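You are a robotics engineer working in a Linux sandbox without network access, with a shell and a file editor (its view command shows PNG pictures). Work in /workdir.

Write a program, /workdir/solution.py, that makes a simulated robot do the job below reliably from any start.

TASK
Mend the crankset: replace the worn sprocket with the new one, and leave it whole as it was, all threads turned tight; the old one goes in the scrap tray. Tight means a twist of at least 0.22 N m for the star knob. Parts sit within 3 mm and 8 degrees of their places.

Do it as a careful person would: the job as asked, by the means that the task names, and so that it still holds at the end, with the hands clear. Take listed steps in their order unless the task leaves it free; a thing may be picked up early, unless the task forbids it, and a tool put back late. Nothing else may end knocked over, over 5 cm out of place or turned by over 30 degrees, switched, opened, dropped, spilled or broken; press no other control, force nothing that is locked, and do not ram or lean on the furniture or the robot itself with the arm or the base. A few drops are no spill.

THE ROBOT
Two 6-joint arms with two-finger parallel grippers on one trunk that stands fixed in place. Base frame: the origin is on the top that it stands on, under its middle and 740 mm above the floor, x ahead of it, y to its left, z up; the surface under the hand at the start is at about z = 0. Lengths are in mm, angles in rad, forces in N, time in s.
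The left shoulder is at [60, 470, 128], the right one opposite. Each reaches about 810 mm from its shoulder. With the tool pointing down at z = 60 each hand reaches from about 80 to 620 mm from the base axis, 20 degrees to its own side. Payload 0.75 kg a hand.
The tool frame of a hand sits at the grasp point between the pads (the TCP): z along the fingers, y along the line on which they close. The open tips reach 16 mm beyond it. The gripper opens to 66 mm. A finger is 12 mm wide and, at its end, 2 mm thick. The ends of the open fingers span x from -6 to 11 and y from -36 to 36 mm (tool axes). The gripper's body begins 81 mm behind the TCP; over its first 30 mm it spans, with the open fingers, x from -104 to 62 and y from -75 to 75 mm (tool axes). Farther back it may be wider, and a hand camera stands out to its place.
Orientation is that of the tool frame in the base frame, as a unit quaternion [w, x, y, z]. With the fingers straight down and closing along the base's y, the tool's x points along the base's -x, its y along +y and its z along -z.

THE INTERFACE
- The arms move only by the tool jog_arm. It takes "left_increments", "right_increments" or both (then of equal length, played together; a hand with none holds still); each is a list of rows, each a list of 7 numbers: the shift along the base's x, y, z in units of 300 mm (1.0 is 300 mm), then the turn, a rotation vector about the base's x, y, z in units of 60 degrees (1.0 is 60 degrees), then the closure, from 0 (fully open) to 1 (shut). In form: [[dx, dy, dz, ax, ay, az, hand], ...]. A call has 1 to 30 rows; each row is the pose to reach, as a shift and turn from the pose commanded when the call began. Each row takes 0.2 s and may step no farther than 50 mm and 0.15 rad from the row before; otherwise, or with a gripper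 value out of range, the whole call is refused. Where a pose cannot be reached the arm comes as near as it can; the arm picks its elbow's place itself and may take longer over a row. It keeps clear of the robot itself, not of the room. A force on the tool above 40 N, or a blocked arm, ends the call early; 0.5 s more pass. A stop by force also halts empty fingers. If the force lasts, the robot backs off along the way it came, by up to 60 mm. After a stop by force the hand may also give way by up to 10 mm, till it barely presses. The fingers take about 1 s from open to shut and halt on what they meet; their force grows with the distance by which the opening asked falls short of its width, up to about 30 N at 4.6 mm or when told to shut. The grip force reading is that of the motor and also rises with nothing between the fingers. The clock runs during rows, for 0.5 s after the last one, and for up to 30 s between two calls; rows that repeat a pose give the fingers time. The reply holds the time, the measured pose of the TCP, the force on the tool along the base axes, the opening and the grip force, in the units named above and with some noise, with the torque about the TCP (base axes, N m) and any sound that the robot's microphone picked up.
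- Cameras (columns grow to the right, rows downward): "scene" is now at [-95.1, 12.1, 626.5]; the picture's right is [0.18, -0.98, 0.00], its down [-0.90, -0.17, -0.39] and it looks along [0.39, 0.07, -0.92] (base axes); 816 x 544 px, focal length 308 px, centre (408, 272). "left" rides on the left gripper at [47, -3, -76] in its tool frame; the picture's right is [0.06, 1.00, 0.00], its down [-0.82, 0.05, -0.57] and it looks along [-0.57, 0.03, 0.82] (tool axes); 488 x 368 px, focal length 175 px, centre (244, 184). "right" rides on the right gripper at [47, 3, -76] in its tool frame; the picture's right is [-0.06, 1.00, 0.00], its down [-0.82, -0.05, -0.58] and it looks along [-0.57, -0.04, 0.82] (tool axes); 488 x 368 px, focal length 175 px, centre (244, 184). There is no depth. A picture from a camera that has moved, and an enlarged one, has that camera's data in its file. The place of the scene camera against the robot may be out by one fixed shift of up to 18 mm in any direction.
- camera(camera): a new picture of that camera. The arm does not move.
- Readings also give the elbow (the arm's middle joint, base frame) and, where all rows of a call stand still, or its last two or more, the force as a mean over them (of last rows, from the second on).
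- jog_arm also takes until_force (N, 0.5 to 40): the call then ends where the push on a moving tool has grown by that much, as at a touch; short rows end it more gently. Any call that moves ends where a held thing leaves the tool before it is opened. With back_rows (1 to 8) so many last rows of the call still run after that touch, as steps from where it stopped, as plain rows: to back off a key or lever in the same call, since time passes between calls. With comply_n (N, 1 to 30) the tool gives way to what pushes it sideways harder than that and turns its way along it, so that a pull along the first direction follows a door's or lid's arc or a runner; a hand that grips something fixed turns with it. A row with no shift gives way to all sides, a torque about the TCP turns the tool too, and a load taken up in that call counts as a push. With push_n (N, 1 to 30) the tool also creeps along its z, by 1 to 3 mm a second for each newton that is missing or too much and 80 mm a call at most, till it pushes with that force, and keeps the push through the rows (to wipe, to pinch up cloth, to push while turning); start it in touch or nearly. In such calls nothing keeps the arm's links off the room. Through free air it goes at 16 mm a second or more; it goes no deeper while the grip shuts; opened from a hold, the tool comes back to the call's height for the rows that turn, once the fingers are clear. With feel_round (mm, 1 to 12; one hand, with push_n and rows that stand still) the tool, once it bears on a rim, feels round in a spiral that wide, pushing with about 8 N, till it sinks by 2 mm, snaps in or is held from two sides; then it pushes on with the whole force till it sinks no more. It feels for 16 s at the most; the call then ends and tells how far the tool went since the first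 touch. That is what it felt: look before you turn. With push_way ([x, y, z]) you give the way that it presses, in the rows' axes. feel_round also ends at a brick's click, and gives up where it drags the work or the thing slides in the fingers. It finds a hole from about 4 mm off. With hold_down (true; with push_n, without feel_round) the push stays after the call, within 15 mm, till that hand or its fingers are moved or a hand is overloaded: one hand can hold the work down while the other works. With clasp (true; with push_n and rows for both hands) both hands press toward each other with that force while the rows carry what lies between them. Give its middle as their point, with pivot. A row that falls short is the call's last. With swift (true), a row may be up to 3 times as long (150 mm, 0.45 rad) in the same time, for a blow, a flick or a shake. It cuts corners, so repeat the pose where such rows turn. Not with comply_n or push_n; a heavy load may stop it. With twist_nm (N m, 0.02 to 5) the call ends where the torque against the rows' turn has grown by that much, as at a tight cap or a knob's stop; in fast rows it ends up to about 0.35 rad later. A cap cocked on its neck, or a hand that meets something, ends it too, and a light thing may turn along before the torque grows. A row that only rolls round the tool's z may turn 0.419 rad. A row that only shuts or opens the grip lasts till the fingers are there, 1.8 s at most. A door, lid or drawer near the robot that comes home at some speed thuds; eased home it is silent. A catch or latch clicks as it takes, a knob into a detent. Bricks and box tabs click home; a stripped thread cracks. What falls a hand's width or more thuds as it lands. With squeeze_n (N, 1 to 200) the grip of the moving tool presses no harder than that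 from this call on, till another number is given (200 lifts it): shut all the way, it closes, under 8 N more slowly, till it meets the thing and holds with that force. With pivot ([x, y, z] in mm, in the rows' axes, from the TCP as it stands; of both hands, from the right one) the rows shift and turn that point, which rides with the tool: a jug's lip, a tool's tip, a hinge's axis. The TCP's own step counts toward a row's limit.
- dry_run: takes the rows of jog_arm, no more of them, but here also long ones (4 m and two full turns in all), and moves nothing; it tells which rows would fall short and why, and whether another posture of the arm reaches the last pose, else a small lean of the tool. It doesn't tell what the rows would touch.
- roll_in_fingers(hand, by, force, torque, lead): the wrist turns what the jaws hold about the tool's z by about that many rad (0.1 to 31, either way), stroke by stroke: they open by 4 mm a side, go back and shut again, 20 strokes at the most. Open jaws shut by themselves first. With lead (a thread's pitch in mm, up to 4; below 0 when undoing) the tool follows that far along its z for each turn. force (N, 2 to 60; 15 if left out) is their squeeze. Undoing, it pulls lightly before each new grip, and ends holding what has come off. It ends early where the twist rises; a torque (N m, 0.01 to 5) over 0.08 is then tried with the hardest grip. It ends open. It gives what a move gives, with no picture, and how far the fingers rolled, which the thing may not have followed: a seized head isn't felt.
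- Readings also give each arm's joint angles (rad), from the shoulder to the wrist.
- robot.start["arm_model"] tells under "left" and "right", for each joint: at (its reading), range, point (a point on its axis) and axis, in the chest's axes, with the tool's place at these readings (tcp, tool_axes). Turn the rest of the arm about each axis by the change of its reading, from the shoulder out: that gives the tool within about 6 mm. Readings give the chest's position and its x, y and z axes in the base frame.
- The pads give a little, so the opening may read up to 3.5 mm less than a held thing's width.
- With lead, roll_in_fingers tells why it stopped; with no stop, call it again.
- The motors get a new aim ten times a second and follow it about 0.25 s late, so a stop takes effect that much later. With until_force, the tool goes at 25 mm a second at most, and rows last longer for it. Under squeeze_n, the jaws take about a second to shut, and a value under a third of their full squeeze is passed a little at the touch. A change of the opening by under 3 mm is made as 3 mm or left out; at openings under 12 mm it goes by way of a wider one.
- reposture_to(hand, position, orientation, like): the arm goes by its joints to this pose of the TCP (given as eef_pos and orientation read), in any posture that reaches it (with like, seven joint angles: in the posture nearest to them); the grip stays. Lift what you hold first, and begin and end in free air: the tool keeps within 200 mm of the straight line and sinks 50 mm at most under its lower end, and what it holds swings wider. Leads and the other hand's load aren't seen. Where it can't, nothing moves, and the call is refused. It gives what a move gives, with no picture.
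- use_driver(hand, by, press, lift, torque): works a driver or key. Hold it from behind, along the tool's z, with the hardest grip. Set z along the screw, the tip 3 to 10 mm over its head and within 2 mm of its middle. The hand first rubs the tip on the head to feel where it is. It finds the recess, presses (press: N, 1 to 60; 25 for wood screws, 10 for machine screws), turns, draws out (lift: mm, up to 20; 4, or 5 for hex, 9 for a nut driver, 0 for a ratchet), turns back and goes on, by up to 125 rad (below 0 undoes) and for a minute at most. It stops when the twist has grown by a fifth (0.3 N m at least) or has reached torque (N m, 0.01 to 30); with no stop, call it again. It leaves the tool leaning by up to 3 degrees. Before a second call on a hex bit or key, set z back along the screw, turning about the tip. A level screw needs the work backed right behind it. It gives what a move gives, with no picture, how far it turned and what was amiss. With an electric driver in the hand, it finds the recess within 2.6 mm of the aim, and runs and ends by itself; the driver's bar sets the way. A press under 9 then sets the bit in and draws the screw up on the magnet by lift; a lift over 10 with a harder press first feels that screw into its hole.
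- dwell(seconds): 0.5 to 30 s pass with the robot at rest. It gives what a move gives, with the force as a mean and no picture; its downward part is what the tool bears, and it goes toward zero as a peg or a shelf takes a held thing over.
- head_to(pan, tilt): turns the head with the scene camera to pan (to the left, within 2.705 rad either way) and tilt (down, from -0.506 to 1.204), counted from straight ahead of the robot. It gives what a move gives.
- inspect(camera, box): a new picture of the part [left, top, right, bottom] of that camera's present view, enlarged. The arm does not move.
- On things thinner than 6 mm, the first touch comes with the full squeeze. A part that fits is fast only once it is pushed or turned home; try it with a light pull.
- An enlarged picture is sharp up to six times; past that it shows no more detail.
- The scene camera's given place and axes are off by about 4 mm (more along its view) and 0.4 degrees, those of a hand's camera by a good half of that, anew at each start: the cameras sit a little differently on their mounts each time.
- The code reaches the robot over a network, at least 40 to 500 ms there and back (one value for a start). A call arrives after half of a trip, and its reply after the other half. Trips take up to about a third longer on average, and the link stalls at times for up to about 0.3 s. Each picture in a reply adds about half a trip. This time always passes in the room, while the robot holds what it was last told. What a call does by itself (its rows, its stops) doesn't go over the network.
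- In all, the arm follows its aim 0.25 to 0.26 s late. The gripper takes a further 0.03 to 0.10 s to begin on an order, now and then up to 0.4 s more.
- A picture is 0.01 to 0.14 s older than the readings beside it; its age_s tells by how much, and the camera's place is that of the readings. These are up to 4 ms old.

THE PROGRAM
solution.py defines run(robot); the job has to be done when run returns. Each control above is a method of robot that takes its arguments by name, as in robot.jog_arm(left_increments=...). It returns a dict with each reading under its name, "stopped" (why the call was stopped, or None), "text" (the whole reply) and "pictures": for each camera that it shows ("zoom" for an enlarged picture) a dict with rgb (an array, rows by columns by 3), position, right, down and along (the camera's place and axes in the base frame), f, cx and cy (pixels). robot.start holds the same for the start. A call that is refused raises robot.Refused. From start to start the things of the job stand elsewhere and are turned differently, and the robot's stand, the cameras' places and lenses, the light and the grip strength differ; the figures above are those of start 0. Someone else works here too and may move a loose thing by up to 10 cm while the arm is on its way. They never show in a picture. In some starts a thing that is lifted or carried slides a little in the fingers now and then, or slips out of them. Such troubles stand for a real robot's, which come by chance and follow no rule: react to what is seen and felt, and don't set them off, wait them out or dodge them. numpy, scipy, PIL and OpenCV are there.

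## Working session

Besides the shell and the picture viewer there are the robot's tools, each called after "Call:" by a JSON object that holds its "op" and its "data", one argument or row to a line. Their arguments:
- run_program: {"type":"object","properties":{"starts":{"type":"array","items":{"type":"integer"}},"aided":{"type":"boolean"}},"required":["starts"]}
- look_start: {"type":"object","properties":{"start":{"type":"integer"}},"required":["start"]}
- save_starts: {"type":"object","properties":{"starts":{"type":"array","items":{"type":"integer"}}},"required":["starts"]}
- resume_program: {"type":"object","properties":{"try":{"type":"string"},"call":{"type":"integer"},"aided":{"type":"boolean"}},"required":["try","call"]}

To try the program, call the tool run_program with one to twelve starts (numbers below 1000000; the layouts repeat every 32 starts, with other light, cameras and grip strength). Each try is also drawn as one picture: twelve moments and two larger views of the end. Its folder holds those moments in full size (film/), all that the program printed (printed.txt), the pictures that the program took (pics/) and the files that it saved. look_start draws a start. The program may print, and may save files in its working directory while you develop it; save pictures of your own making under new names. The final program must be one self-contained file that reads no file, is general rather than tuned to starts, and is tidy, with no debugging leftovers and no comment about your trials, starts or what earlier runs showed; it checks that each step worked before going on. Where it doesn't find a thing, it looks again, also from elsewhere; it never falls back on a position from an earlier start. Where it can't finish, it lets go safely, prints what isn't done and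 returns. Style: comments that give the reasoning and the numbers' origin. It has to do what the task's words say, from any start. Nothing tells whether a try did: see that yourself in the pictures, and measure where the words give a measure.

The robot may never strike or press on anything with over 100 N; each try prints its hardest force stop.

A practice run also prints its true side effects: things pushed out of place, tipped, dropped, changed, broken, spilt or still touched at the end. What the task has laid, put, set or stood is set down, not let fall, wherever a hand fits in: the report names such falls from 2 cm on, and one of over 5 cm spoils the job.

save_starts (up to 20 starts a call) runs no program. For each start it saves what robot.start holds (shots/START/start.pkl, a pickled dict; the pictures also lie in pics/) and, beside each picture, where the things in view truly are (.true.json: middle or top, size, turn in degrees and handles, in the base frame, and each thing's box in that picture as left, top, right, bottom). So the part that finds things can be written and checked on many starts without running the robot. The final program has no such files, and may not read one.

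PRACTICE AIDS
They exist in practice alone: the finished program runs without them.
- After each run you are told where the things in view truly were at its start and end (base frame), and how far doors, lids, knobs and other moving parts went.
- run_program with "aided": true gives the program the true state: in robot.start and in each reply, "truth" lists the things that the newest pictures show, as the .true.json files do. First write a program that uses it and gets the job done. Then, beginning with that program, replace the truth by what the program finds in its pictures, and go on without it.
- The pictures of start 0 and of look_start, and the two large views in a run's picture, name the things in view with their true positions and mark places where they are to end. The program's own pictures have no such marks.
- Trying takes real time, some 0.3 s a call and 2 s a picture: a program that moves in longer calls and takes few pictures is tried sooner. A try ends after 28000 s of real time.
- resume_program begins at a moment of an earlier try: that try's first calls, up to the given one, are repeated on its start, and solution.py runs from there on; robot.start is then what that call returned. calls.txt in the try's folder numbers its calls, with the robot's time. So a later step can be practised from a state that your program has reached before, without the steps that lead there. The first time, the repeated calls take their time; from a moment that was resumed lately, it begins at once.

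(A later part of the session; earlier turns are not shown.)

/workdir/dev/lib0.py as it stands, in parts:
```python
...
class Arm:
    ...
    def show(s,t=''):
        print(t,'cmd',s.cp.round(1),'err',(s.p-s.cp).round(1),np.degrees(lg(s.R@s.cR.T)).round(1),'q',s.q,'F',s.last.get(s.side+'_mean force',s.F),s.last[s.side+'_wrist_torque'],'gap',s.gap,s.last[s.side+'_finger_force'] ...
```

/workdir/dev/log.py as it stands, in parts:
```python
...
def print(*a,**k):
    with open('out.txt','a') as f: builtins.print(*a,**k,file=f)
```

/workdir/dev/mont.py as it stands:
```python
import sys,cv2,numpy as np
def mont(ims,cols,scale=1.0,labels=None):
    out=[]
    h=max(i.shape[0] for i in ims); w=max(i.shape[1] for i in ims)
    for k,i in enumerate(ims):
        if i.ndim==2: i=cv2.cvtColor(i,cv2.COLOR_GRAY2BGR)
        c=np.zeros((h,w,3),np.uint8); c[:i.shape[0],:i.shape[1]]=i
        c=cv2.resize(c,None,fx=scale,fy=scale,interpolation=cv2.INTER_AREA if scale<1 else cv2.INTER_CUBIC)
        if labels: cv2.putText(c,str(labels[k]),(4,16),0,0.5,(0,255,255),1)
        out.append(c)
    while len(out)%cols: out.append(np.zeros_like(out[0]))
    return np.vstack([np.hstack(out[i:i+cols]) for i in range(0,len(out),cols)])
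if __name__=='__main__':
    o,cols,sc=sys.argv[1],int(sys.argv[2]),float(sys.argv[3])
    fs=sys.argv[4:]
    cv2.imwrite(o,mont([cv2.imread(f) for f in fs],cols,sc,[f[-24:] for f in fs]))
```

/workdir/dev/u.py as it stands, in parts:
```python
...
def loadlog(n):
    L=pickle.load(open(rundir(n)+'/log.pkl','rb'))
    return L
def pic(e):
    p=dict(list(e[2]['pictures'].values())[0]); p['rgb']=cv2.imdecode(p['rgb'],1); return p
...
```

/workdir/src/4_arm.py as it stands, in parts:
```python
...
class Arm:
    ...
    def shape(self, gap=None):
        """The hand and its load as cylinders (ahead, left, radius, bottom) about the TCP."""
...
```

```bash
cd /workdir; grep -v "undo\|do up\|spot for\|travel" runs/011_start1/out.txt | cut -c1-165 | sed 's/  */ /g'
```

```text
3 crankset [ 45.6 246. 3.3] -0.06937762429789225 0.8288973384030418
5 spot new sprocket [151.8 -3.8 -0. ] 86.0 0.97
11 aim [ -1.3 -11.4 0. ] [[ -7.6 -7.5 3.4 0.5 -12.3 -5.4]
 [ 2.8 14.6 10.1 4. 6.8 2.3]]
13 seat [ 0.1 0.4 -4.3] 1.0
14 sighting 1.0
14 calib [-0. -0.2 -0.2 -1.3 0.4 1.3] [ 0.1 0.4 -4.4] [ 51.6 241.7 -0.2] -0.2 rms 0.03
16 sighting 0.99
16 calib [-0.1 -0.2 -0.2 -1.5 0.5 1.1] [ 0.2 0.4 -4.4] [ 51.8 241.6 -0.1] -0.2 rms 0.39
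18 sighting 0.87
18 calib [ 0.2 0.1 -0.4 -1.7 0.3 1.8] [ 0.6 0.3 -4.6] [ 50.6 239.8 -0.4] 0.1 rms 0.41
20 sighting 1.0
20 calib [ 0.3 0. -0.3 -1.6 0.2 1.8] [ 0.9 0.3 -4.7] [ 50.3 239.7 -0.6] 0.1 rms 0.35
21 locate star knob [ 50.4 239.6 104. ] [ 0.1 -0.2 -0.4 -0.1 -0.1 0. ] 0.98 T[50.0, 240.0, 119.0],90.0,0
23 == take star knob
27 reach 1 [-0.3 0.7 -0.6 -0. 0.1 0.1] [-1. 5. -1.]
30 reach 2 [ 0.4 0. -1.1 0.3 0.1 -0. ] [-0. 6. -2.]
43 reach 1 [-0. -0.4 -0.4 -0.1 -0.2 -0. ] [ 0. -1. -6.]
56 reach 1 [ 0.3 -0. 0.5 -0.3 0.2 0.1] [0. 1. 0.]
69 reach 1 [ 0.2 0.4 -0.3 -0.1 0.2 0.2] [-1. -3. -2.]
82 reach 1 [ 0.2 -0. -0.3 0.2 0. 0.3] [ 1. 6. -3.]
93 pull 0.2 [ 0. -4. -24.]
100 reach 4 [ 0.3 0.2 0.1 -0.1 0.2 -0.2] [-0. -7. 3.]
103 pull 0.2 [ -1. -1. -27.]
109 pull 0.2 [ 1. -2. -32.]
115 pull 0.2 [ -0. -7. -28.]
119 reach 1 [ 0.1 0.2 -1.1 0. -0.2 -0.2] [ 0. 6. -4.]
122 pull 4.4 [ 0. -0. -6.]
123 shut star knob 39.7 [ 1. 0. -5.]
125 grip star knob [ 3.6 -2.1 0.6 0. -0. -1.2] [-0.1 -4.1 20.5] 0.27 39.7 T[50.0, 239.0, 147.0],-168.0,0
127 reach 0 [ 0.2 0.7 -1.4 0.2 -0.1 -0.1] [-1. -1. 2.]
128 lower 2.5 [ 0. 0.2 8.5 -0. -0. -0. ] [-1. -1. 4.]
129 lower 2.5 [ 0.6 0.5 5.8 -0. -0.1 0.1] [-2. -3. 4.]
130 lower 2.5 [ 0.2 -0.5 4.5 -0.3 -0. 0.1] [-1. -3. 4.]
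131 lower 2.5 [ 0.3 -0.7 3.1 -0.3 -0. 0.1] [-1. -3. 4.]
132 lower 2.5 [ 0.3 -0.9 3. -0.3 -0. 0.1] [ 0. -1. 9.]
136 locate star knob [-32.2 131.4 -2.1] [ 0.5 0.4 -2.1 -0. -0.2 -18.1] 0.97 T[-33.0, 132.0, 14.0],162.0,0
139 == take crank
142 stand [ 0.3 0. 0.2 -0. -0. 0. ] 0.95
144 reach 1 [-0. 0.1 -0. 0. -0.2 -0. ] [ 2. -2. 5.]
148 reach 3 [-0.4 0.1 0.6 0.1 -0.2 -0. ] [ 0. -1. 5.]
149 shut crank 17.2 [ 1. -2. 4.]
151 grip crank [-0. -0.1 0.8 0.7 0.6 -0.1] [49.6 0.1 16.4] 0.84 17.2 T[99.0, 239.0, 161.0],0.0,1
154 reach 1 [-0.1 0.5 -0.6 0.1 0. 0.2] [-3. 6. -2.]
155 lower 2.5 [-0.6 -1.2 9.6 -0.5 0.1 -0.3] [ 2. -2. 4.]
156 lower 2.5 [-0.6 -0. 6.3 0. 0.2 -0. ] [-1. -1. 2.]
157 lower 2.5 [-0.2 0.6 5.2 -0. 0.1 0.4] [-1. -1. 17.]
158 lower 2.5 [-0.3 0.5 5.2 -0.2 -0.1 0.2] [ 0. 0. 19.]
162 locate crank [147.8 175.6 -1.8] [-0.5 0.3 -1.8 -0.7 0.1 -0.1] 0.68 T[189.0, 151.0, 32.0],-30.0,1
165 == take spacer
167 stand [-0.2 0.1 -0.4 -0. 0.1 -0. ] 0.92
170 reach 2 [-0.2 -0.4 1.2 0.1 0.2 0.4] [ 1. 5. -4.]
172 reach 1 [ 0.1 0.2 -0.5 -0.1 0.2 -0. ] [ 0. 5. -2.]
173 shut spacer 24.8 [0. 7. 1.]
175 grip spacer [ 0.1 0.1 1.3 0. -0.4 -0.1] [-0.4 -0. 17.1] 0.96 24.8 T[50.0, 239.0, 138.0],90.0,1
179 reach 2 [-0.6 0.2 -0.3 -0.1 0. -0. ] [1. 0. 2.]
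180 lower 2.5 [ 0. 0.1 9.2 -0.1 0.1 -0. ] [ 1. -2. 4.]
181 lower 2.5 [ 0.6 0. 7.6 -0.1 0.1 -0.1] [ 2. -3. 11.]
182 lower 2.5 [ 0.6 0. 7.4 -0.1 -0. 0.1] [ 0. 1. 18.]
186 locate spacer [210.5 302.8 0.8] [-0.1 -0.2 0.8 -0. -0.1 0.2] 0.79 T[208.0, 303.0, 9.0],90.0,0
188 == take worn sprocket
190 stand [ 0.2 -0.4 0.1 -0. 0. -0. ] 0.91
192 reach 1 [ 0.2 -0. -0.1 0.2 0.2 0.4] [-1. 6. -3.]
194 reach 1 [ 0.2 0.1 0.5 0.2 -0.2 -0.1] [-1. 0. 3.]
195 shut worn sprocket 31.3 [-1. -1. 4.]
197 grip worn sprocket [ 0.2 0. 1.6 -0. -0.6 0.1] [-0.2 -0.1 21. ] 0.9 31.3 T[50.0, 239.0, 134.0],90.0,0
199 reach 0 [ 0.4 -0.2 -0.1 0.2 -0.2 0. ] [-2. -1. 2.]
200 lower 2.5 [-0.1 -0.5 9.2 0. -0.2 0.2] [-0. -2. 2.]
201 lower 2.5 [-0.1 -0.5 6.4 0.1 -0. 0.1] [-2. -1. 3.]
202 lower 2.5 [-0.3 -0.8 5.1 0.1 -0. 0.1] [ 3. -2. 11.]
203 lower 2.5 [-0.4 -0.8 4.9 -0. -0. 0.2] [ 1. 1. 20.]
207 locate worn sprocket [-96.3 284.5 -1.1] [ 0.1 0.3 -1.1 -0.1 -0.3 -0.1] 0.89 T[-96.0, 285.0, 11.0],90.0,0
207 == fit new sprocket
207 grasp room 25.0
210 locate new sprocket [158.1 -8.2 0.7] [ 1.5 2. 1.3 -0.1 -0.2 0.2] 0.89 T[156.0, -9.0, 11.0],86.0,0
214 reach 3 [-0.1 0.8 -4.9 0.4 0.1 0. ] [ 2. -12. -1.]
216 reach 1 [ 0.5 0.3 -0.2 -0. -0.2 -0.1] [1. 1. 2.]
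217 shut new sprocket 31.3 [ 0. -2. 6.]
220 grip new sprocket [ 0. -0. -0.2 0.1 -0.3 -0.1] [-0.3 -0.1 21.3] 0.9 31.3 T[49.0, 239.0, 151.0],90.0,1
224 reach 3 [-0.1 0.3 0.2 0.2 -0.2 -0.1] [ 0. 5. -5.]
225 stand [ 0.1 0.1 -0.1 0. -0. 0. ] 1.0
226 grip new sprocket [-0. 0. 0. 0. -0. 0.] [-0.3 -0. 21.3] 0.9 31.3 T[50.0, 240.0, 130.0],90.0,0
230 reach 3 [ 0.1 -0.4 0.2 0. 0.2 0.1] [-1. -1. 2.]
236 reach 5 [-0. -0.2 -1.1 0. 0.2 0.2] [ 1. 4. -5.]
236 shoulder at 54.0
237 lower 2.5 [-1. 0.3 5.8 -0.1 -0.1 -0.3] [ 0. -1. 2.]
238 lower 2.5 [-0.4 -0.1 3.6 -0.1 -0. 0. ] [ 0. -1. 2.]
239 lower 2.5 [-0.4 0. 1.2 -0.1 0.1 0.1] [-0. -1. 2.]
240 lower 6 [ 0.4 0.5 39.9 0. 0.1 -0. ] [ 0. -3. 1.]
241 lower 6 [-0.6 0.1 33.4 0.1 -0.2 -0. ] [-0. -4. 2.]
242 lower 6 [-0.3 0.1 27.7 -0.3 -0.2 -0.1] [-0. -2. 2.]
243 lower 6 [-0.4 0.2 22.7 -0.2 -0.2 0. ] [ 1. -2. 2.]
244 lower 6 [-0.2 0.3 17.3 -0.2 -0.3 -0. ] [-0. -2. 2.]
245 lower 6 [-0.2 0.3 12. -0.3 -0.3 -0.2] [ 0. -1. 3.]
246 lower 6 [-0.2 0.2 7.1 -0.2 -0.2 -0.2] [ 0. -2. 2.]
247 lower 6 [-0.4 0.2 1.6 -0.2 -0.2 -0.2] [-0. -2. 3.]
248 lower 2.1 [-0.3 0.1 0.1 -0.2 -0.2 -0.2] [-1. -2. 2.]
249 lower 2.5 [-0.4 0. 4.9 -0.3 -0.2 -0.2] [-0. 0. 11.]
250 grip new sprocket [-0.5 0.2 0.4 0.5 -0.1 0.2] [-0.1 -0. 20.8] 0.61 31.3 T[50.0, 240.0, 61.0],90.0,0
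250 seated 1.630198063431365
254 locate new sprocket [ 50. 240.1 51.4] [ 0.4 0.3 -0.3 -0.1 0.5 -0.1] 0.72 T[50.0, 240.0, 61.0],90.0,0
254 == fit spacer
254 grasp room 86.0
256 locate spacer [209.8 303.3 1.3] [-0.7 0.5 0.5 0. 0.1 0. ] 0.8 T[208.0, 303.0, 9.0],90.0,0
257 reach 0 [-0.2 0.5 0.3 0.1 0.1 -0.1] [ 1. -1. 5.]
260 reach 2 [ 0.1 -0.3 -0.5 -0. -0. 0.2] [-0. -0. 4.]
261 shut spacer 24.8 [-0. 2. 3.]
264 grip spacer [ 0.1 0.1 -0. -0. -0.5 0. ] [ 0.2 0. 18.3] 0.95 24.8 T[49.0, 237.0, 143.0],90.0,0
267 reach 2 [ 0.5 0.2 -0.2 0.2 0.1 0.4] [-0. -1. 1.]
268 stand [-0.6 0.3 0.2 -0.2 -0.2 -0. ] 0.97
269 grip spacer [-0. -0. 0.1 -0. -0.1 0. ] [ 0.2 0. 18.2] 0.94 24.8 T[51.0, 240.0, 128.0],90.0,1
271 reach 2 [ 0.1 0.3 0.2 0.3 -0.1 -0.2] [ 0. -3. 2.]
273 reach 1 [-0.1 0.2 -0.8 0.1 -0.2 -0.1] [ 0. -0. 4.]
273 shoulder at 33.0
274 lower 2.5 [ 0. -0. 6.7 0.1 -0.2 -0.1] [ 0. -1. 4.]
275 lower 2.5 [-0. 0.1 4.5 0.1 -0.2 -0.1] [-0. -1. 4.]
276 lower 2.5 [-0. -0.2 1.7 0.1 -0.2 -0.1] [-1. -1. 3.]
277 lower 2.2 [ 0.1 -0.2 -0.8 0.1 -0.1 -0.1] [-0. -1. 4.]
278 lower 6 [ 0.1 -0.1 17.3 0.2 -0.1 -0.3] [ 0. -1. 4.]
279 lower 6 [ 0.3 -0.1 11.1 -0. 0.1 0.4] [ 1. -2. 3.]
280 lower 6 [ 0.2 -0.4 4.9 0.1 0. 0.1] [ 2. -1. 5.]
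281 lower 5.4 [ 0.3 -0.4 0.1 -0.2 -0.1 0.1] [ 1. -2. 5.]
282 lower 2.5 [ 0.2 -0.6 4.7 -0.2 -0.1 0.1] [ 1. 2. 13.]
283 grip spacer [-3. 0.4 0.3 0.2 0.1 0.8] [ 2.8 0.1 18. ] 0.48 24.8 T[50.0, 240.0, 80.0],90.0,0
283 seated 1.0780306496559433
287 locate spacer [ 50.1 239.5 71.4] [ 0. 0. -0.7 0.1 -0.1 0.7] 0.76 T[50.0, 240.0, 80.0],90.0,0
287 == fit crank
287 grasp room 76.0
289 locate crank [148. 175.9 -2. ] [ 0.1 0.3 -0.2 -0.2 0. -0.2] 0.73 T[189.0, 151.0, 32.0],-30.0,1
290 reach 0 [ 0.1 0.6 -0. 0.1 0.1 0.1] [ 1. -2. 3.]
293 reach 2 [-0.2 -0.2 -0.4 -0.1 -0.1 -0.1] [-2. 6. 2.]
294 shut crank 17.2 [-3. 7. 1.]
297 grip crank [0.5 0.2 0.9 1.5 1.1 0.2] [49.3 -0.3 16.8] 0.8 17.2 T[99.0, 239.0, 171.0],0.0,2
300 reach 2 [-0.3 0.7 0.8 -0. 0.1 0. ] [ 0. -1. 1.]
301 stand [ 0. -0. 0.1 -0. 0.1 0. ] 0.82
302 grip crank [-0. -0.1 0.8 0. 0.9 0. ] [49.3 -0.4 16. ] 0.81 17.2 T[97.0, 241.0, 154.0],0.0,1
309 reach 5 [-0.3 0.4 0.8 -0.4 -0. -0.3] [ 0. -4. -2.]
316 reach 5 [ 0. 0.2 -1. 0. -0. 0. ] [0. 2. 3.]
316 shoulder at 15.0
317 lower 2.5 [-0.5 -0.1 6.1 -0.1 -0. 0. ] [ 1. -1. 4.]
318 lower 2.5 [-0.1 -0.3 5. -0.2 -0.1 -0.1] [ 2. -1. 7.]
319 lower 2.5 [ 0.4 -0.1 2.5 -0.1 -0.1 -0. ] [ 1. -1. 4.]
320 lower 2.5 [ 0.5 0. 0.2 -0.1 -0.1 -0. ] [ 0. -2. 3.]
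321 grip crank [ 0.3 0.2 -0.2 -0.9 -2. -0.5] [48.9 -0.2 16.1] 0.75 17.2 T[98.0, 241.0, 129.0],0.0,1
322 lower 6 [ 0.6 -0.3 0. -0.1 -0.1 0. ] [-0. -2. 4.]
323 lower 2.5 [ 0.6 -0.2 3.4 -0.1 -0.1 0. ] [2. 1. 8.]
324 lower 2.5 [ 0.7 -0.6 2.1 -0.2 -0.2 -0.1] [ 4. -1. 8.]
325 lower 2.5 [ 0.8 -0.9 1.7 -0.2 -0.2 0. ] [3. 1. 9.]
326 grip crank [-0.8 0.2 3. -1.4 5.1 -0.3] [49.3 -0.2 13. ] 0.83 17.2 T[100.0, 240.0, 120.0],-1.0,4
326 seated 0.7174706201149377
330 locate crank [ 50.3 239.4 88.9] [-0.5 0.2 -0.8 0.5 0.8 0.7] 0.76 T[100.0, 240.0, 119.0],0.0,4
330 == fit star knob
330 grasp room 22.0
332 locate star knob [-32.1 131.7 -2.4] [ 0.1 0.3 -0.3 0.1 0.1 -0.1] 0.94 T[-33.0, 132.0, 14.0],162.0,0
333 reach 0 [ 0.2 0.3 -0.8 0. -0.1 -0. ] [-0. -1. 4.]
334 reach 0 [ 0.6 -0.3 0.3 0. -0.1 -0. ] [-1. -3. 4.]
335 shut star knob 39.5 [-1. -4. 12.]
338 grip star knob [ 0.2 0.2 -0.6 -0.2 -0.1 -0.2] [-0.3 -0.1 21. ] 0.94 39.5 T[50.0, 239.0, 153.0],-165.0,1
343 reach 4 [-0.6 -0.2 -1. -0.1 -0.1 0.1] [-1. -0. 4.]
344 stand [-0.2 0.4 0.4 -0. -0.3 0. ] 1.0
345 grip star knob [-0. -0. -0. -0.1 0.1 0.2] [-0.2 -0. 21.1] 0.95 39.5 T[49.0, 239.0, 134.0],-165.0,0
347 reach 2 [0.3 0.1 0.4 0.1 0.3 0.2] [ 1. -0. 2.]
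348 lower 2.5 [-0.2 -0.8 10.5 0.1 0.3 0. ] [-0. -1. 5.]
349 lower 2.5 [-0.1 -0.8 9.2 0.1 0.3 -0. ] [-0. -3. 5.]
350 lower 2.5 [ 0.7 -0.3 6.8 -0.2 0. -0. ] [ 2. -6. 1.]
351 lower 2.5 [ 0.7 -0.2 6.7 -0.2 0. -0. ] [ 2. 3. 17.]
352 started [ 0.5 -1.6 111.3] [-0. -7. 4.] 0.07
353 pull 0.2 [ -0. -2. -31.]
359 reach 3 [ 0.1 -0.2 -0.6 -0.1 0.4 0.5] [1. 0. 2.]
374 reach 2 [-0.2 -0.4 0.6 -0.3 0. 0.1] [ 0. -4. -2.]
387 reach 1 [-0.4 0.2 0.2 0.2 -0.1 -0. ] [1. 4. 1.]
401 reach 2 [-0. 0.1 0.6 -0.2 -0.2 0.1] [-2. -7. 1.]
414 reach 1 [ 0.2 0.1 0.4 -0.1 -0.3 -0.2] [1. 0. 3.]
424 tighten 15 0 40.3 [ 1. -4. 1.] 0.09 -23.1
425 tighten 15 1 40.3 [ 1. -1. 0.] 0.07 -20.4
426 tighten 15 2 40.3 [ 2. -3. 1.] 0.07 -15.8
427 tighten 15 3 40.3 [-0. -4. 1.] 0.08 -22.9
428 tighten 15 4 40.3 [ 2. -3. 0.] 0.07 -24.5
429 tighten 15 5 40.3 [ 0. -4. 2.] 0.08 -12.7
430 tighten 15 6 40.3 [ 2. -4. 1.] 0.09 -18.2
431 tighten 15 7 40.3 [ 1. -4. 1.] 0.07 -20.5
432 tighten 15 8 40.3 [ 1. -3. 2.] 0.09 -17.2
433 tighten 15 9 40.3 [ 2. -4. -0.] 0.07 -19.0
434 tighten 15 10 40.3 [ 0. -3. -0.] 0.04 -16.4
435 tighten 15 11 40.3 [-1. -4. 0.] 0.08 -14.5
436 tighten 15 12 40.3 [ 2. -1. -0.] 0.1 -18.9
437 tighten 15 13 40.3 [ 3. -4. 0.] 0.07 -22.5
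443 reach 4 [-0.3 0. 0.5 -0.1 -0.1 -0.1] [-0. -3. -0.]
445 tighten 16 0 40.3 [-3. -4. -0.] 0.04 -11.3
446 tighten 16 1 40.3 [ 0. -4. -0.] 0.08 -16.3
447 tighten 16 2 40.3 [-2. -4. -1.] 0.04 -9.1
448 tighten 16 3 40.3 [-2. -6. -0.] 0.04 -11.9
449 tighten 16 4 40.3 [-1. -5. 0.] 0.04 -16.8
450 tighten 16 5 40.3 [ 1. -6. -0.] 0.09 -19.6
451 tighten 16 6 40.3 [-2. -6. -4.] 0.03 -13.3
452 tighten 16 7 40.3 [-2. -5. -1.] 0.02 -7.5
453 tighten 16 8 40.3 [-3. -6. -5.] 0.04 -9.3
454 tighten 16 9 40.3 [-4. -4. 0.] 0.05 -7.4
455 tighten 16 10 40.3 [-0. -4. 0.] 0.08 -10.3
456 tighten 16 11 40.3 [ 0. -5. -1.] 0.05 -14.4
457 tighten 16 12 40.3 [-2. -5. -0.] 0.08 -5.0
458 tighten 16 13 40.3 [-1. -5. -4.] 0.04 -16.5
462 tighten 17 0 40.3 [-3. -0. -5.] 0.08 -11.7
463 tighten 17 1 40.5 [ 0. -5. -0.] 0.09 -19.9
464 tighten 17 2 40.5 [-0. -5. 1.] 0.11 -24.4
465 tighten 17 3 40.5 [-2. -6. 0.] 0.03 -16.7
466 tighten 17 4 40.5 [-1. -5. 0.] 0.1 -16.5
467 tighten 17 5 40.5 [-1. -5. -0.] 0.09 -23.1
468 tighten 17 6 40.5 [-2. -5. -1.] 0.1 -23.8
469 tighten 17 7 40.5 [-3. -5. -0.] 0.02 -15.3
470 tighten 17 8 40.5 [-1. -5. -0.] 0.04 -12.1
471 tighten 17 9 40.5 [-1. -6. 0.] 0.09 -20.1
472 tighten 17 10 40.5 [-1. -8. -0.] 0.05 -20.6
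473 tighten 17 11 40.5 [-0. -3. -1.] 0.08 -19.8
474 tighten 17 12 40.5 [-0. -6. 0.] 0.09 -16.3
475 tighten 17 13 40.3 [-0. -4. 0.] 0.14 -23.5
479 tighten 18 0 40.5 [-3. -3. 0.] 0.26 -29.2
480 tighten 18 1 40.5 [ 0. -6. 0.] 0.52 -47.9
482 == scrap
484 grasp room 28.0
488 locate worn sprocket [-97. 284.1 -0.4] [-0.7 -0.4 0.7 0.3 -0. 0.1] 0.93 T[-96.0, 285.0, 11.0],90.0,0
491 reach 2 [ 0.6 -0.9 -0.9 -0.2 -0. -0.1] [ 0. -1. 3.]
495 reach 3 [ 0.6 -0.1 -1.2 0.2 0.2 0.6] [-1. -2. 1.]
496 shut worn sprocket 31.3 [-0. -2. -0.]
498 grip worn sprocket [-0.2 -0.4 0.2 -0.1 0.3 -0.2] [-0.7 0. 20.6] 0.9 31.3 T[-96.0, 285.0, 35.0],90.0,0
502 reach 1 [-0.2 0.5 -1.2 0.1 -0.1 -0.1] [-2. 9. -2.]
503 lower 2.5 [ 0.6 -0.9 8.1 -0.1 -0.1 0.1] [-1. 0. -0.]
504 lower 2.5 [ 0.5 -0.9 5.6 -0.6 -0. 0.2] [ 1. -3. 1.]
505 lower 2.5 [ 0.2 -0.6 4.6 -0.1 0.1 -0.1] [-1. 9. 0.]
506 lower 2.5 [ 0.2 -1.1 4.1 -0.5 0.1 -0.2] [ 0. -2. 5.]
510 locate worn sprocket [120.1 67.7 0.2] [-0.2 -0. 0.2 0.4 -1.2 0.1] 0.71 T[118.0, 68.0, 11.0],-91.0,0
513 grasp room 48.0
520 aim [ 0.8 -11.6 0. ] [[ -1.8 -30.2 -0.6 -1.6 -11.9 1.3]
 [ 2.8 15.3 10.2 4. 6.8 2. ]]
522 seat [ 2.7 -2.8 3.5] 1.0
523 sighting 0.97
523 calib [ 0.1 0.3 0.1 -2.6 -0.4 0.9] [ 2.7 -2.8 3.5] [124.8 70.5 0.3] 179.6 rms 0.04
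525 sighting 0.98
525 calib [ 0. 0.4 -0.2 -3. 0.7 0.3] [ 2.4 -2.9 3.6] [126.3 66.3 0.5] -179.9 rms 2.9
527 sighting 0.92
527 calib [ 0.6 0.8 0. -3. 0.1 3.7] [ 1.6 -2.9 3.8] [121.6 69.5 1. ] 177.3 rms 2.31
529 sighting 0.89
529 calib [ 0.4 1. -0.1 -3. 0.2 3. ] [ 1.2 -2.9 3.9] [122.7 70. 0.9] 178.0 rms 2.23
529 grasp room 52.0
531 locate worn sprocket [122.8 70.2 0.6] [ 0.1 0.2 -0.3 -0.1 -0.5 0. ] 0.82 T[118.0, 68.0, 11.0],-91.0,0
534 reach 2 [-0.4 0.7 -2.2 -0.1 -0.2 0.2] [1. 4. 2.]
540 reach 5 [-0.5 0.3 -0.8 0.2 0.1 -0.3] [ 2. 11. -2.]
541 shut worn sprocket 31.3 [ 1. 10. 1.]
543 grip worn sprocket [ 0.2 -0.5 -1.5 0.1 2. 0.1] [-1.3 -0.3 23.3] 0.84 31.3 T[118.0, 66.0, 28.0],-91.0,1
548 reach 1 [ 0.1 -1.5 -0.1 -0.6 0.1 -0.4] [ 0. -2. -2.]
549 lower 2.5 [ 0.3 0.9 10.5 0.2 -0.3 0.1] [0. 2. 2.]
550 lower 2.5 [-0.5 0.6 8.1 -0.1 0.2 0.1] [-1. -0. 1.]
551 lower 2.5 [ 0.9 0.8 6.4 0.1 -0.3 -0.2] [1. 1. 1.]
552 lower 2.5 [-0.5 0.2 3.2 -0.1 0.2 -0.2] [0. 2. 1.]
553 lower 2.5 [-0.5 0.5 2.8 0.1 -0.1 -0.1] [-0. -2. 7.]
557 locate worn sprocket [ 69.7 -163.3 1.2] [-0.6 -0.1 -2.8 -0. 0.2 2.9] 0.88 T[68.0, -165.0, 15.0],-88.0,0
```

```bash
cd /workdir && cat > dev/o.sh <<'E'
# o.sh RUN_START from to [exclude]
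awk -v a=$2 -v b=$3 '($1+0>=a && $1+0<=b)' /workdir/runs/$(printf %03d ${1%_*})_*[a-z]${1#*_}/out.txt | grep -v "${4:-@@}" | sed 's/  */ /g;s/\[ /[/g;s/ \]/]/g;s/\. / /g;s/\.\]/]/g;s/-0 /0 /g;s/\.0,/,/g' | cut -c1-170
E
cat > dev/show.py <<'E'
# show.py RUN idx... : pictures with their fitted outlines
from u import *
def drawn(L,k,s=1):
    p=pic(L[k]); im=np.clip(p['rgb'][:,:,::-1]*1.3,0,255).astype('uint8').copy()
    for T,uv,good in L[k][3].get('fits',[]):
        for u,g in zip(uv,good): cv2.circle(im,(int(round(u[0])),int(round(u[1]))),1,(0,255,0) if g else (255,0,255),-1)
    return im if im.shape[1]<500 else cv2.resize(im,(552,368),interpolation=cv2.INTER_AREA)
if __name__=='__main__':
    ims=[];lab=[]
    for a in sys.argv[1:]:
        if '_' in a: L=loadlog(a); r=a
        else: ims.append(drawn(L,int(a))); lab.append(r+':'+a)
    cv2.imwrite('/workdir/dev/m.png',mont(ims,min(3,len(ims)),1,lab))
E
bash dev/o.sh 11_0 0 400 | tail -42; echo; bash dev/o.sh 11_8 0 400 | tail -18; echo; bash dev/o.sh 11_1 480 600 "reach\|lower\|calib\|sight"; cd dev; python3 - <<'E'
from u import *
L=loadlog('11_1'); last=None
for k,e in enumerate(L):
    for t in e[2].get('truth') or []:
        if 'tray' in t['name'] and e[2]['pictures']:
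            p=(t.get('top') or t.get('centre'))[:2]
            if p!=last or k>500: print(k,e[0],p); last=p
E
```

```text
30 reach 2 [-0.1 -0.3 -1.5 -0.2 0 0.1] [1 3 4]
32 undo 0 35.7 [-12.1 3.2 -3.6 -1.1 0.9] [-7 8 -1] 0.29
36 undo 1 34.8 [-13.7 3 -5.6 -1.4 0.8] [-10 9 0] 0.69
40 undo 2 38.4 [-1.6 0.4 -8.2 -1.5 0.8] [1 10 3] 1.24
49 reach 5 [-0.9 -2.8 1.1 -1 0.4 2.9] [0 0 -2]
51 undo 3 40.5 [-1.8 0.1 2.5 -0.2 2.3] [2 8 1] 0.68
55 undo 4 40.8 [1.3 -0.5 5.4 0.6 2.2] [4 5 4] 0.66
59 undo 5 32.1 [-16.1 1.6 6.6 -1.3 2.8] [-12 2 3] 0.48
68 reach 5 [-0.3 0 -1.8 -0.4 0 5.1] [-1 -1 2]
70 undo 6 40.5 [3.3 -0.2 -2.1 -0.4 0.4] [2 -1 5] 0.81
74 undo 7 40.2 [2.6 -0.3 -4.3 0.2 0] [4 2 5] 0.82
78 undo 8 38.1 [-6.7 -0.4 -8 -0.5 0.2] [-5 -1 0] 1.06
87 reach 5 [0.6 1 0.2 0.5 0 12.1] [0 -1 -0]
89 undo 9 39.6 [0.6 -0.2 0.1 0.9 -1] [0 -6 0] 0.86
93 undo 10 39.6 [1.1 0 -0.2 1.1 -1.3] [2 -2 0] 0.59
97 undo 11 39.6 [2.7 0.2 -0.8 1.4 -1.4] [2 -1 0] 0.59
106 reach 5 [0.7 -0.7 -0.7 0 0.6 15.3] [-1 -2 -3]
108 undo 12 39.6 [-2 0 -0.5 0.6 -1.3] [0 -1 -2] 0.54
112 undo 13 39.6 [-2.6 -0.2 -0.5 0.7 -1.5] [0 2 -0] 0.51
116 undo 14 39.6 [-1.9 -0.2 -0.9 0.8 -1.6] [-1 1 -2] 0.48
117 pull 0.3 [0 1 -16]
127 reach 5 [-0.1 0 0.6 0.1 0.1 15.4] [-1 -5 -1]
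129 undo 15 39.6 [-1.3 0.1 0.5 1 -1.7] [-1 -5 -0] 0.5
130 pull 0.3 [1 2 -20]
135 undo 16 39.6 [-1.6 -0.1 0.1 0.7 -1.6] [-1 -2 0] 0.48
136 pull -0.0 [-1 -4 -15]
141 undo 17 39.6 [0.2 0.1 -0.5 0.9 -1.8] [0 -1 0] 0.47
142 pull -0.1 [-2 -3 -22]
152 reach 5 [0.3 -0.1 1.2 0.1 0 18.7] [0 -1 -3]
154 undo 18 39.6 [2.4 0.3 1.8 1.8 -1.7] [2 -2 0] 0.42
155 pull 0.6 [1 3 -17]
160 undo 19 39.6 [3.4 0.2 2.5 2.2 -1.8] [3 -2 -1] 0.53
161 pull 0.6 [2 6 -12]
166 undo 20 39.6 [3.9 0.5 2.4 2.1 -1.7] [5 -2 -1] 0.55
167 pull 0.8 [2 6 -10]
177 reach 5 [-0.1 2.3 -0.4 0.6 -0.6 21.5] [0 -4 -1]
179 undo 21 39.9 [1.4 0.6 -0.2 0.8 -3.9] [1 -10 -0] 0.4
180 pull 3.3 [0 -3 -25]
181 shut star knob 41.1 [2 -2 -25]
183 grip star knob [-0.9 -2.9 -2.5 0 0 0.8] [3.4 0.6 23.6] 0.22 40.5 T[150, -140, 119.0],173,0
183 travel [120 -282 41] -150.0 z 148.0 2 12 12
184 STOPPED stopped in row 1 (right hand): the held thing left the tool; the commanded pose is now the measured one [151.1 -138.1 155.6]

 ~~~~^^^^^^^^^^^^^^^
 File "solution.py", line 1391, in run
 job.work()
 ~~~~~~~~^^
 File "solution.py", line 1361, in work
 self.set_down(arm, spot)
 ~~~~~~~~~~~~~^^^^^^^^^^^
 File "solution.py", line 1165, in set_down
 self.measure_grip(arm)
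 ~~~~~~~~~~~~~~~~~^^^^^
 File "solution.py", line 980, in measure_grip
 part, guess = arm.part, arm.held()
 ~~~~~~~~^^
 File "solution.py", line 641, in held
 return self.hand() @ self.in_hand
 ~~~~~~~~~~~~^~~~~~~~~~~~~~
ValueError: matmul: Input operand 1 does not have enough dimensions (has 0, gufunc core with signature (n?,k),(k,m?)->(n?,m?) requires 1)


480 tighten 18 1 40.5 [0 -6 0] 0.52 -47.9
482 == scrap
482 travel [295 470 315] 135.0 z 315.0 2 12 12
484 spot for worn sprocket [120 69] 0.0 29.0 33.0
484 grasp room 28.0
484 travel [-96 285 71] -180.0 z 314.0 2 12 12
488 locate worn sprocket [-97 284.1 -0.4] [-0.7 -0.4 0.7 0.3 0 0.1] 0.93 T[-96, 285, 11.0],90,0
496 shut worn sprocket 31.3 [0 -2 -0]
498 grip worn sprocket [-0.2 -0.4 0.2 -0.1 0.3 -0.2] [-0.7 0 20.6] 0.9 31.3 T[-96, 285, 35.0],90,0
498 travel [119 69 41] -0.0 z 213.0 3 12 12
510 locate worn sprocket [120.1 67.7 0.2] [-0.2 0 0.2 0.4 -1.2 0.1] 0.71 T[118, 68, 11.0],-91,0
510 travel [295 470 315] 82.0 z 315.0 2 12 12
513 grasp room 48.0
514 travel [120 68 140] -1.0 z 326.0 2 12 12
520 aim [0.8 -11.6 0] [[-1.8 -30.2 -0.6 -1.6 -11.9 1.3]
522 seat [2.7 -2.8 3.5] 1.0
529 grasp room 52.0
529 travel [122 70 73] -2.0 z 89.0 2 12 12
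531 locate worn sprocket [122.8 70.2 0.6] [0.1 0.2 -0.3 -0.1 -0.5 0] 0.82 T[118, 68, 11.0],-91,0
541 shut worn sprocket 31.3 [1 10 1]
543 grip worn sprocket [0.2 -0.5 -1.5 0.1 2 0.1] [-1.3 -0.3 23.3] 0.84 31.3 T[118, 66, 28.0],-91,1
543 travel [69 -163 72] -2.0 z 72.0 3 12 12
557 locate worn sprocket [69.7 -163.3 1.2] [-0.6 -0.1 -2.8 0 0.2 2.9] 0.88 T[68, -165, 15.0],-88,0
557 travel [295 -470 315] -91.0 z 315.0 2 12 12
0 start [70.0, -160.0]
510 inspect [70.0, -160.0]
510 inspect [70.0, -160.0]
513 camera [70.0, -160.0]
522 inspect [70.0, -160.0]
522 inspect [70.0, -160.0]
523 inspect [70.0, -160.0]
523 inspect [70.0, -160.0]
525 inspect [70.0, -160.0]
525 inspect [70.0, -160.0]
527 inspect [70.0, -160.0]
527 inspect [70.0, -160.0]
529 inspect [70.0, -160.0]
529 inspect [70.0, -160.0]
531 inspect [70.0, -160.0]
531 inspect [70.0, -160.0]
543 inspect [70.0, -160.0]
543 inspect [70.0, -160.0]
557 inspect [74.0, -139.0]
557 inspect [74.0, -139.0]
560 camera [74.0, -139.0]
```

```bash
cd /workdir && bash dev/o.sh 11_0 0 31; bash dev/o.sh 11_8 1 120 "reach"; bash dev/o.sh 11_4 560 620; cd dev; python3 - <<'E'
from u import *
L=loadlog('11_0')
for k in (31,32,34): print(k,np.round(list(L[k][1].values())[0],3)[[0,-1]],len(list(L[k][1].values())[0]),L[k][2]['text'][:300].split('left_eef')[0], L[k][2]['right_joint angles'])
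L=loadlog('11_4')
for k in range(len(L)-4,len(L)): print(k,L[k][0],L[k][2]['text'][:400].split('left_eef')[0], L[k][2].get('right_joint angles'))
E
```

```text
3 crankset [150.2 -149.9 10.9] -179.94594771417877 0.7644927536231884
5 spot new sprocket [399.1 -230.5 -2.8] 71.0 0.21
6 spot new sprocket [18.7 -212.1 0.6] 41.0 0.79
7 travel [150 -150 238] -180.0 z 323.0 2 12 12
13 aim [-2.5 -10.6 0] [[-2.1 -11.1 1.7 -0.5 -9.5 0.9]
 [2.8 15.3 9.8 4 6.8 2]]
15 seat [-0.2 -0.2 0] 0.9444444444444444
16 sighting 0.91
16 calib [-0.1 -0.1 -0.1 0.6 0.1 1] [-0.2 -0.2 0] [148.4 -140.9 -0] -179.9 rms 0.02
18 sighting 0.93
18 calib [-0.1 -0.1 -0.1 0.7 0.2 1.1] [0 -0.2 0.1] [148.4 -141.1 0.1] -179.9 rms 0.35
20 sighting 0.93
20 calib [-0.5 -0.2 0.1 0.6 0 0.3] [0.8 -0.2 0] [151.5 -141.4 -0] -179.5 rms 0.58
22 sighting 0.94
22 calib [-0.4 -0.2 0.2 0.6 -0.1 0.4] [1.1 -0.1 -0] [151.5 -141.6 -0.3] -179.5 rms 0.52
23 locate star knob [151.7 -141.6 104.8] [0.2 0 0.1 -0.2 0.1 0.2] 0.97 T[150, -140, 119.0],-90,0
23 travel [295 -470 315] 105.0 z 315.0 2 12 12
25 spot for worn sprocket [192 15] 180.0 28.0 63.0
25 spot for crank [237 -264] 180.0 31.0 40.0
25 spot for star knob [120 -282] 210.0 30.0 49.0
25 spot for spacer [246 -345] 150.0 30.0 103.0
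25 == take star knob
25 travel [152 -142 171] 106.0 z 317.0 2 12 12
27 reach 0 [0.2 -0.7 -0.5 -0.1 -0.1 -0.1] [0 3 4]
30 reach 2 [-0.1 -0.3 -1.5 -0.2 0 0.1] [1 3 4]
3 crankset [155.3 -237.5 2.5] -179.6958224933761 0.6827309236947792
3 travel [295 -470 315] -35.0 z 360.0 2 12 12
6 spot new sprocket [153 -31 0.1] 8.0 0.74
7 travel [155 -237 238] -180.0 z 314.0 2 12 12
13 aim [-7.4 -11.2 0] [[-2.9 -0.2 -1.7 1.8 -13.7 -5.1]
15 seat [-2.6 0.4 0.9] 1.0
16 sighting 1.0
16 calib [-0.1 -0.2 -0.3 2.1 0.2 -1.1] [-2.6 0.4 0.8] [142.7 -235.8 -0.2] -179.8 rms 0.05
18 sighting 0.99
18 calib [-0.1 -0.3 -0.3 2.2 0.6 -1.1] [-2.2 0.3 0.8] [142.9 -236.9 -0.1] -179.8 rms 0.57
20 sighting 0.96
20 calib [-0.4 -0.4 -0.2 2.2 0.4 -1.9] [-1.5 0.3 0.7] [145 -237.5 -0.1] -179.4 rms 0.51
22 sighting 1.0
22 calib [-0.4 -0.4 -0.2 2.1 0.4 -1.8] [-1.2 0.3 0.6] [145.1 -237.3 -0.2] -179.5 rms 0.52
23 locate star knob [145.5 -237.3 105] [0.4 0 0.3 0.1 0 -0] 0.99 T[150, -240, 119.0],-90,0
23 travel [295 -470 315] 112.0 z 315.0 2 12 12
25 spot for worn sprocket [318 -264] 180.0 31.0 28.0
25 spot for crank [3 -147] 150.0 32.0 34.0
25 spot for star knob [264 -372] 150.0 27.0 34.0
25 spot for spacer [156 -120] 90.0 28.0 65.0
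25 == take star knob
25 travel [145 -237 171] 106.0 z 313.0 2 12 12
33 undo 0 40.0 [-2.8 1.1 -1.5 -0.4 0.3] [-3 4 0] 0.52
37 undo 1 40.0 [1.1 0 -3.4 -0.1 -0.2] [0 2 1] 1.01
41 undo 2 39.8 [2.7 -0.1 -4.4 0.3 -0.6] [3 1 1] 1.18
48 undo 3 40.5 [-1.5 0.5 0.6 -0.3 0.2] [-2 0 -3] 0.87
52 undo 4 40.7 [3.1 -0.2 0.9 0.5 -0.3] [1 -4 -1] 0.77
56 undo 5 40.7 [3.2 -0.6 0.6 0.7 -0.7] [3 -4 0] 0.78
63 undo 6 40.5 [0.9 -0.3 0.6 0.3 -0.3] [1 1 1] 0.87
67 undo 7 40.2 [2.3 -0.1 0.2 0.5 -0.3] [1 2 -1] 0.77
71 undo 8 40.2 [3.1 -0.2 0.1 0.5 -0.3] [2 0 0] 0.81
79 undo 9 40.0 [-0.5 0 -0.4 -0.1 0] [-1 2 -0] 0.86
83 undo 10 39.1 [-5.9 1 -0.6 -1.2 0.7] [-8 1 0] 0.63
87 undo 11 39.8 [-1.9 0.6 -0.9 -0.4 0.1] [-2 0 0] 0.67
92 undo 12 39.8 [2.5 -0.2 0.1 0.7 -0.7] [5 1 1] 0.89
96 undo 13 39.8 [0.4 0 0.2 0.6 -0.2] [1 3 -0] 0.81
100 undo 14 39.8 [0.1 0.2 -0.4 0.4 -0.4] [1 0 -1] 0.76
101 pull 0.1 [0 4 -33]
109 undo 15 37.5 [-9.5 2.2 -0.5 -1.4 1.3] [-10 8 -3] 0.61
110 pull 0.2 [-1 5 -28]
115 undo 16 14.0 [-24.5 4.7 -0.4 -3.3 4] [-29 12 -12] 0.45
116 STOPPED stopped in row 3 (right hand): the held thing left the tool; the commanded pose is now the measured one [120.5 -232.8 138]
116 pull 6.0 [0 -3 -2]
117 shut star knob 0.0 [0 -2 -1]
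118 Traceback (most recent call last):
563 reach 5 [29.2 66 69.2 5.9 -2.8 1.1] [-6 -12 -2]
564 shut worn sprocket 0.0 [-4 -10 -2]
566 grasp room 78.0
566 travel [254 -42 71] 1.0 z 143.0 2 12 12
568 locate worn sprocket [254.1 -42.2 -0.9] [-0.4 0.3 0.3 -0.5 0.4 0.1] 0.88 T[255, -45, 11.0],91,0
575 reach 5 [25.8 55 80.3 6.9 -3.4 0.6] [-4 -8 -4]
582 reach 5 [33.2 72.8 80.1 7 -3 0.6] [-1 -2 -6]
583 shut worn sprocket 0.0 [-1 -3 -5]
585 grasp room 78.0
585 travel [254 -42 71] 1.0 z 172.0 2 12 12
587 locate worn sprocket [254.2 -42.1 -0.6] [0.2 0.1 0.4 -0.1 0.1 -0] 0.93 T[255, -45, 11.0],91,0
594 reach 5 [27.2 60.8 103 8.9 -4.5 0.3] [0 -3 -4]
601 reach 5 [35.8 78 113.3 10.2 -4.5 0.1] [1 2 -4]
602 shut worn sprocket 0.0 [1 3 -3]
604 grasp room 78.0
604 travel [254 -42 71] 1.0 z 191.0 2 12 12
604 Traceback (most recent call last):
31 [[0. 0. 0. 0. 0. 0. 1.]
 [0. 0. 0. 0. 0. 0. 1.]] 2 time_s: 69.9
 [1.304, 0.005, 0.0, 1.925, -0.012, 1.215, -0.565]
32 [[ 0.     0.     0.     0.002 -0.001 -0.286  1.   ]
 [ 0.001 -0.     0.     0.016 -0.009 -2.     1.   ]] 8 time_s: 72.8
 [1.33, 0.007, 0.0, 1.927, 0.014, 1.213, 1.517]
34 [[-0.     0.    -0.    -0.003  0.001  0.333  0.182]
 [-0.001  0.    -0.    -0.016  0.009  2.     0.182]] 7 time_s: 76.7
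 [1.307, 0.007, 0.0, 1.927, -0.009, 1.216, -0.565]
601 jog_arm time_s: 1104.9
 [1.143, 0.588, 0.0, 1.023, 0.019, 1.307, 1.178]
602 jog_arm time_s: 1106.8
 [1.141, 0.585, 0.0, 1.023, 0.021, 1.307, 1.178]
603 jog_arm time_s: 1108.5
 [1.141, 0.585, 0.0, 1.023, 0.021, 1.307, 1.178]
604 jog_arm time_s: 1111.1
 [1.143, 0.014, 0.0, 1.716, 0.012, 1.016, 1.168]
```

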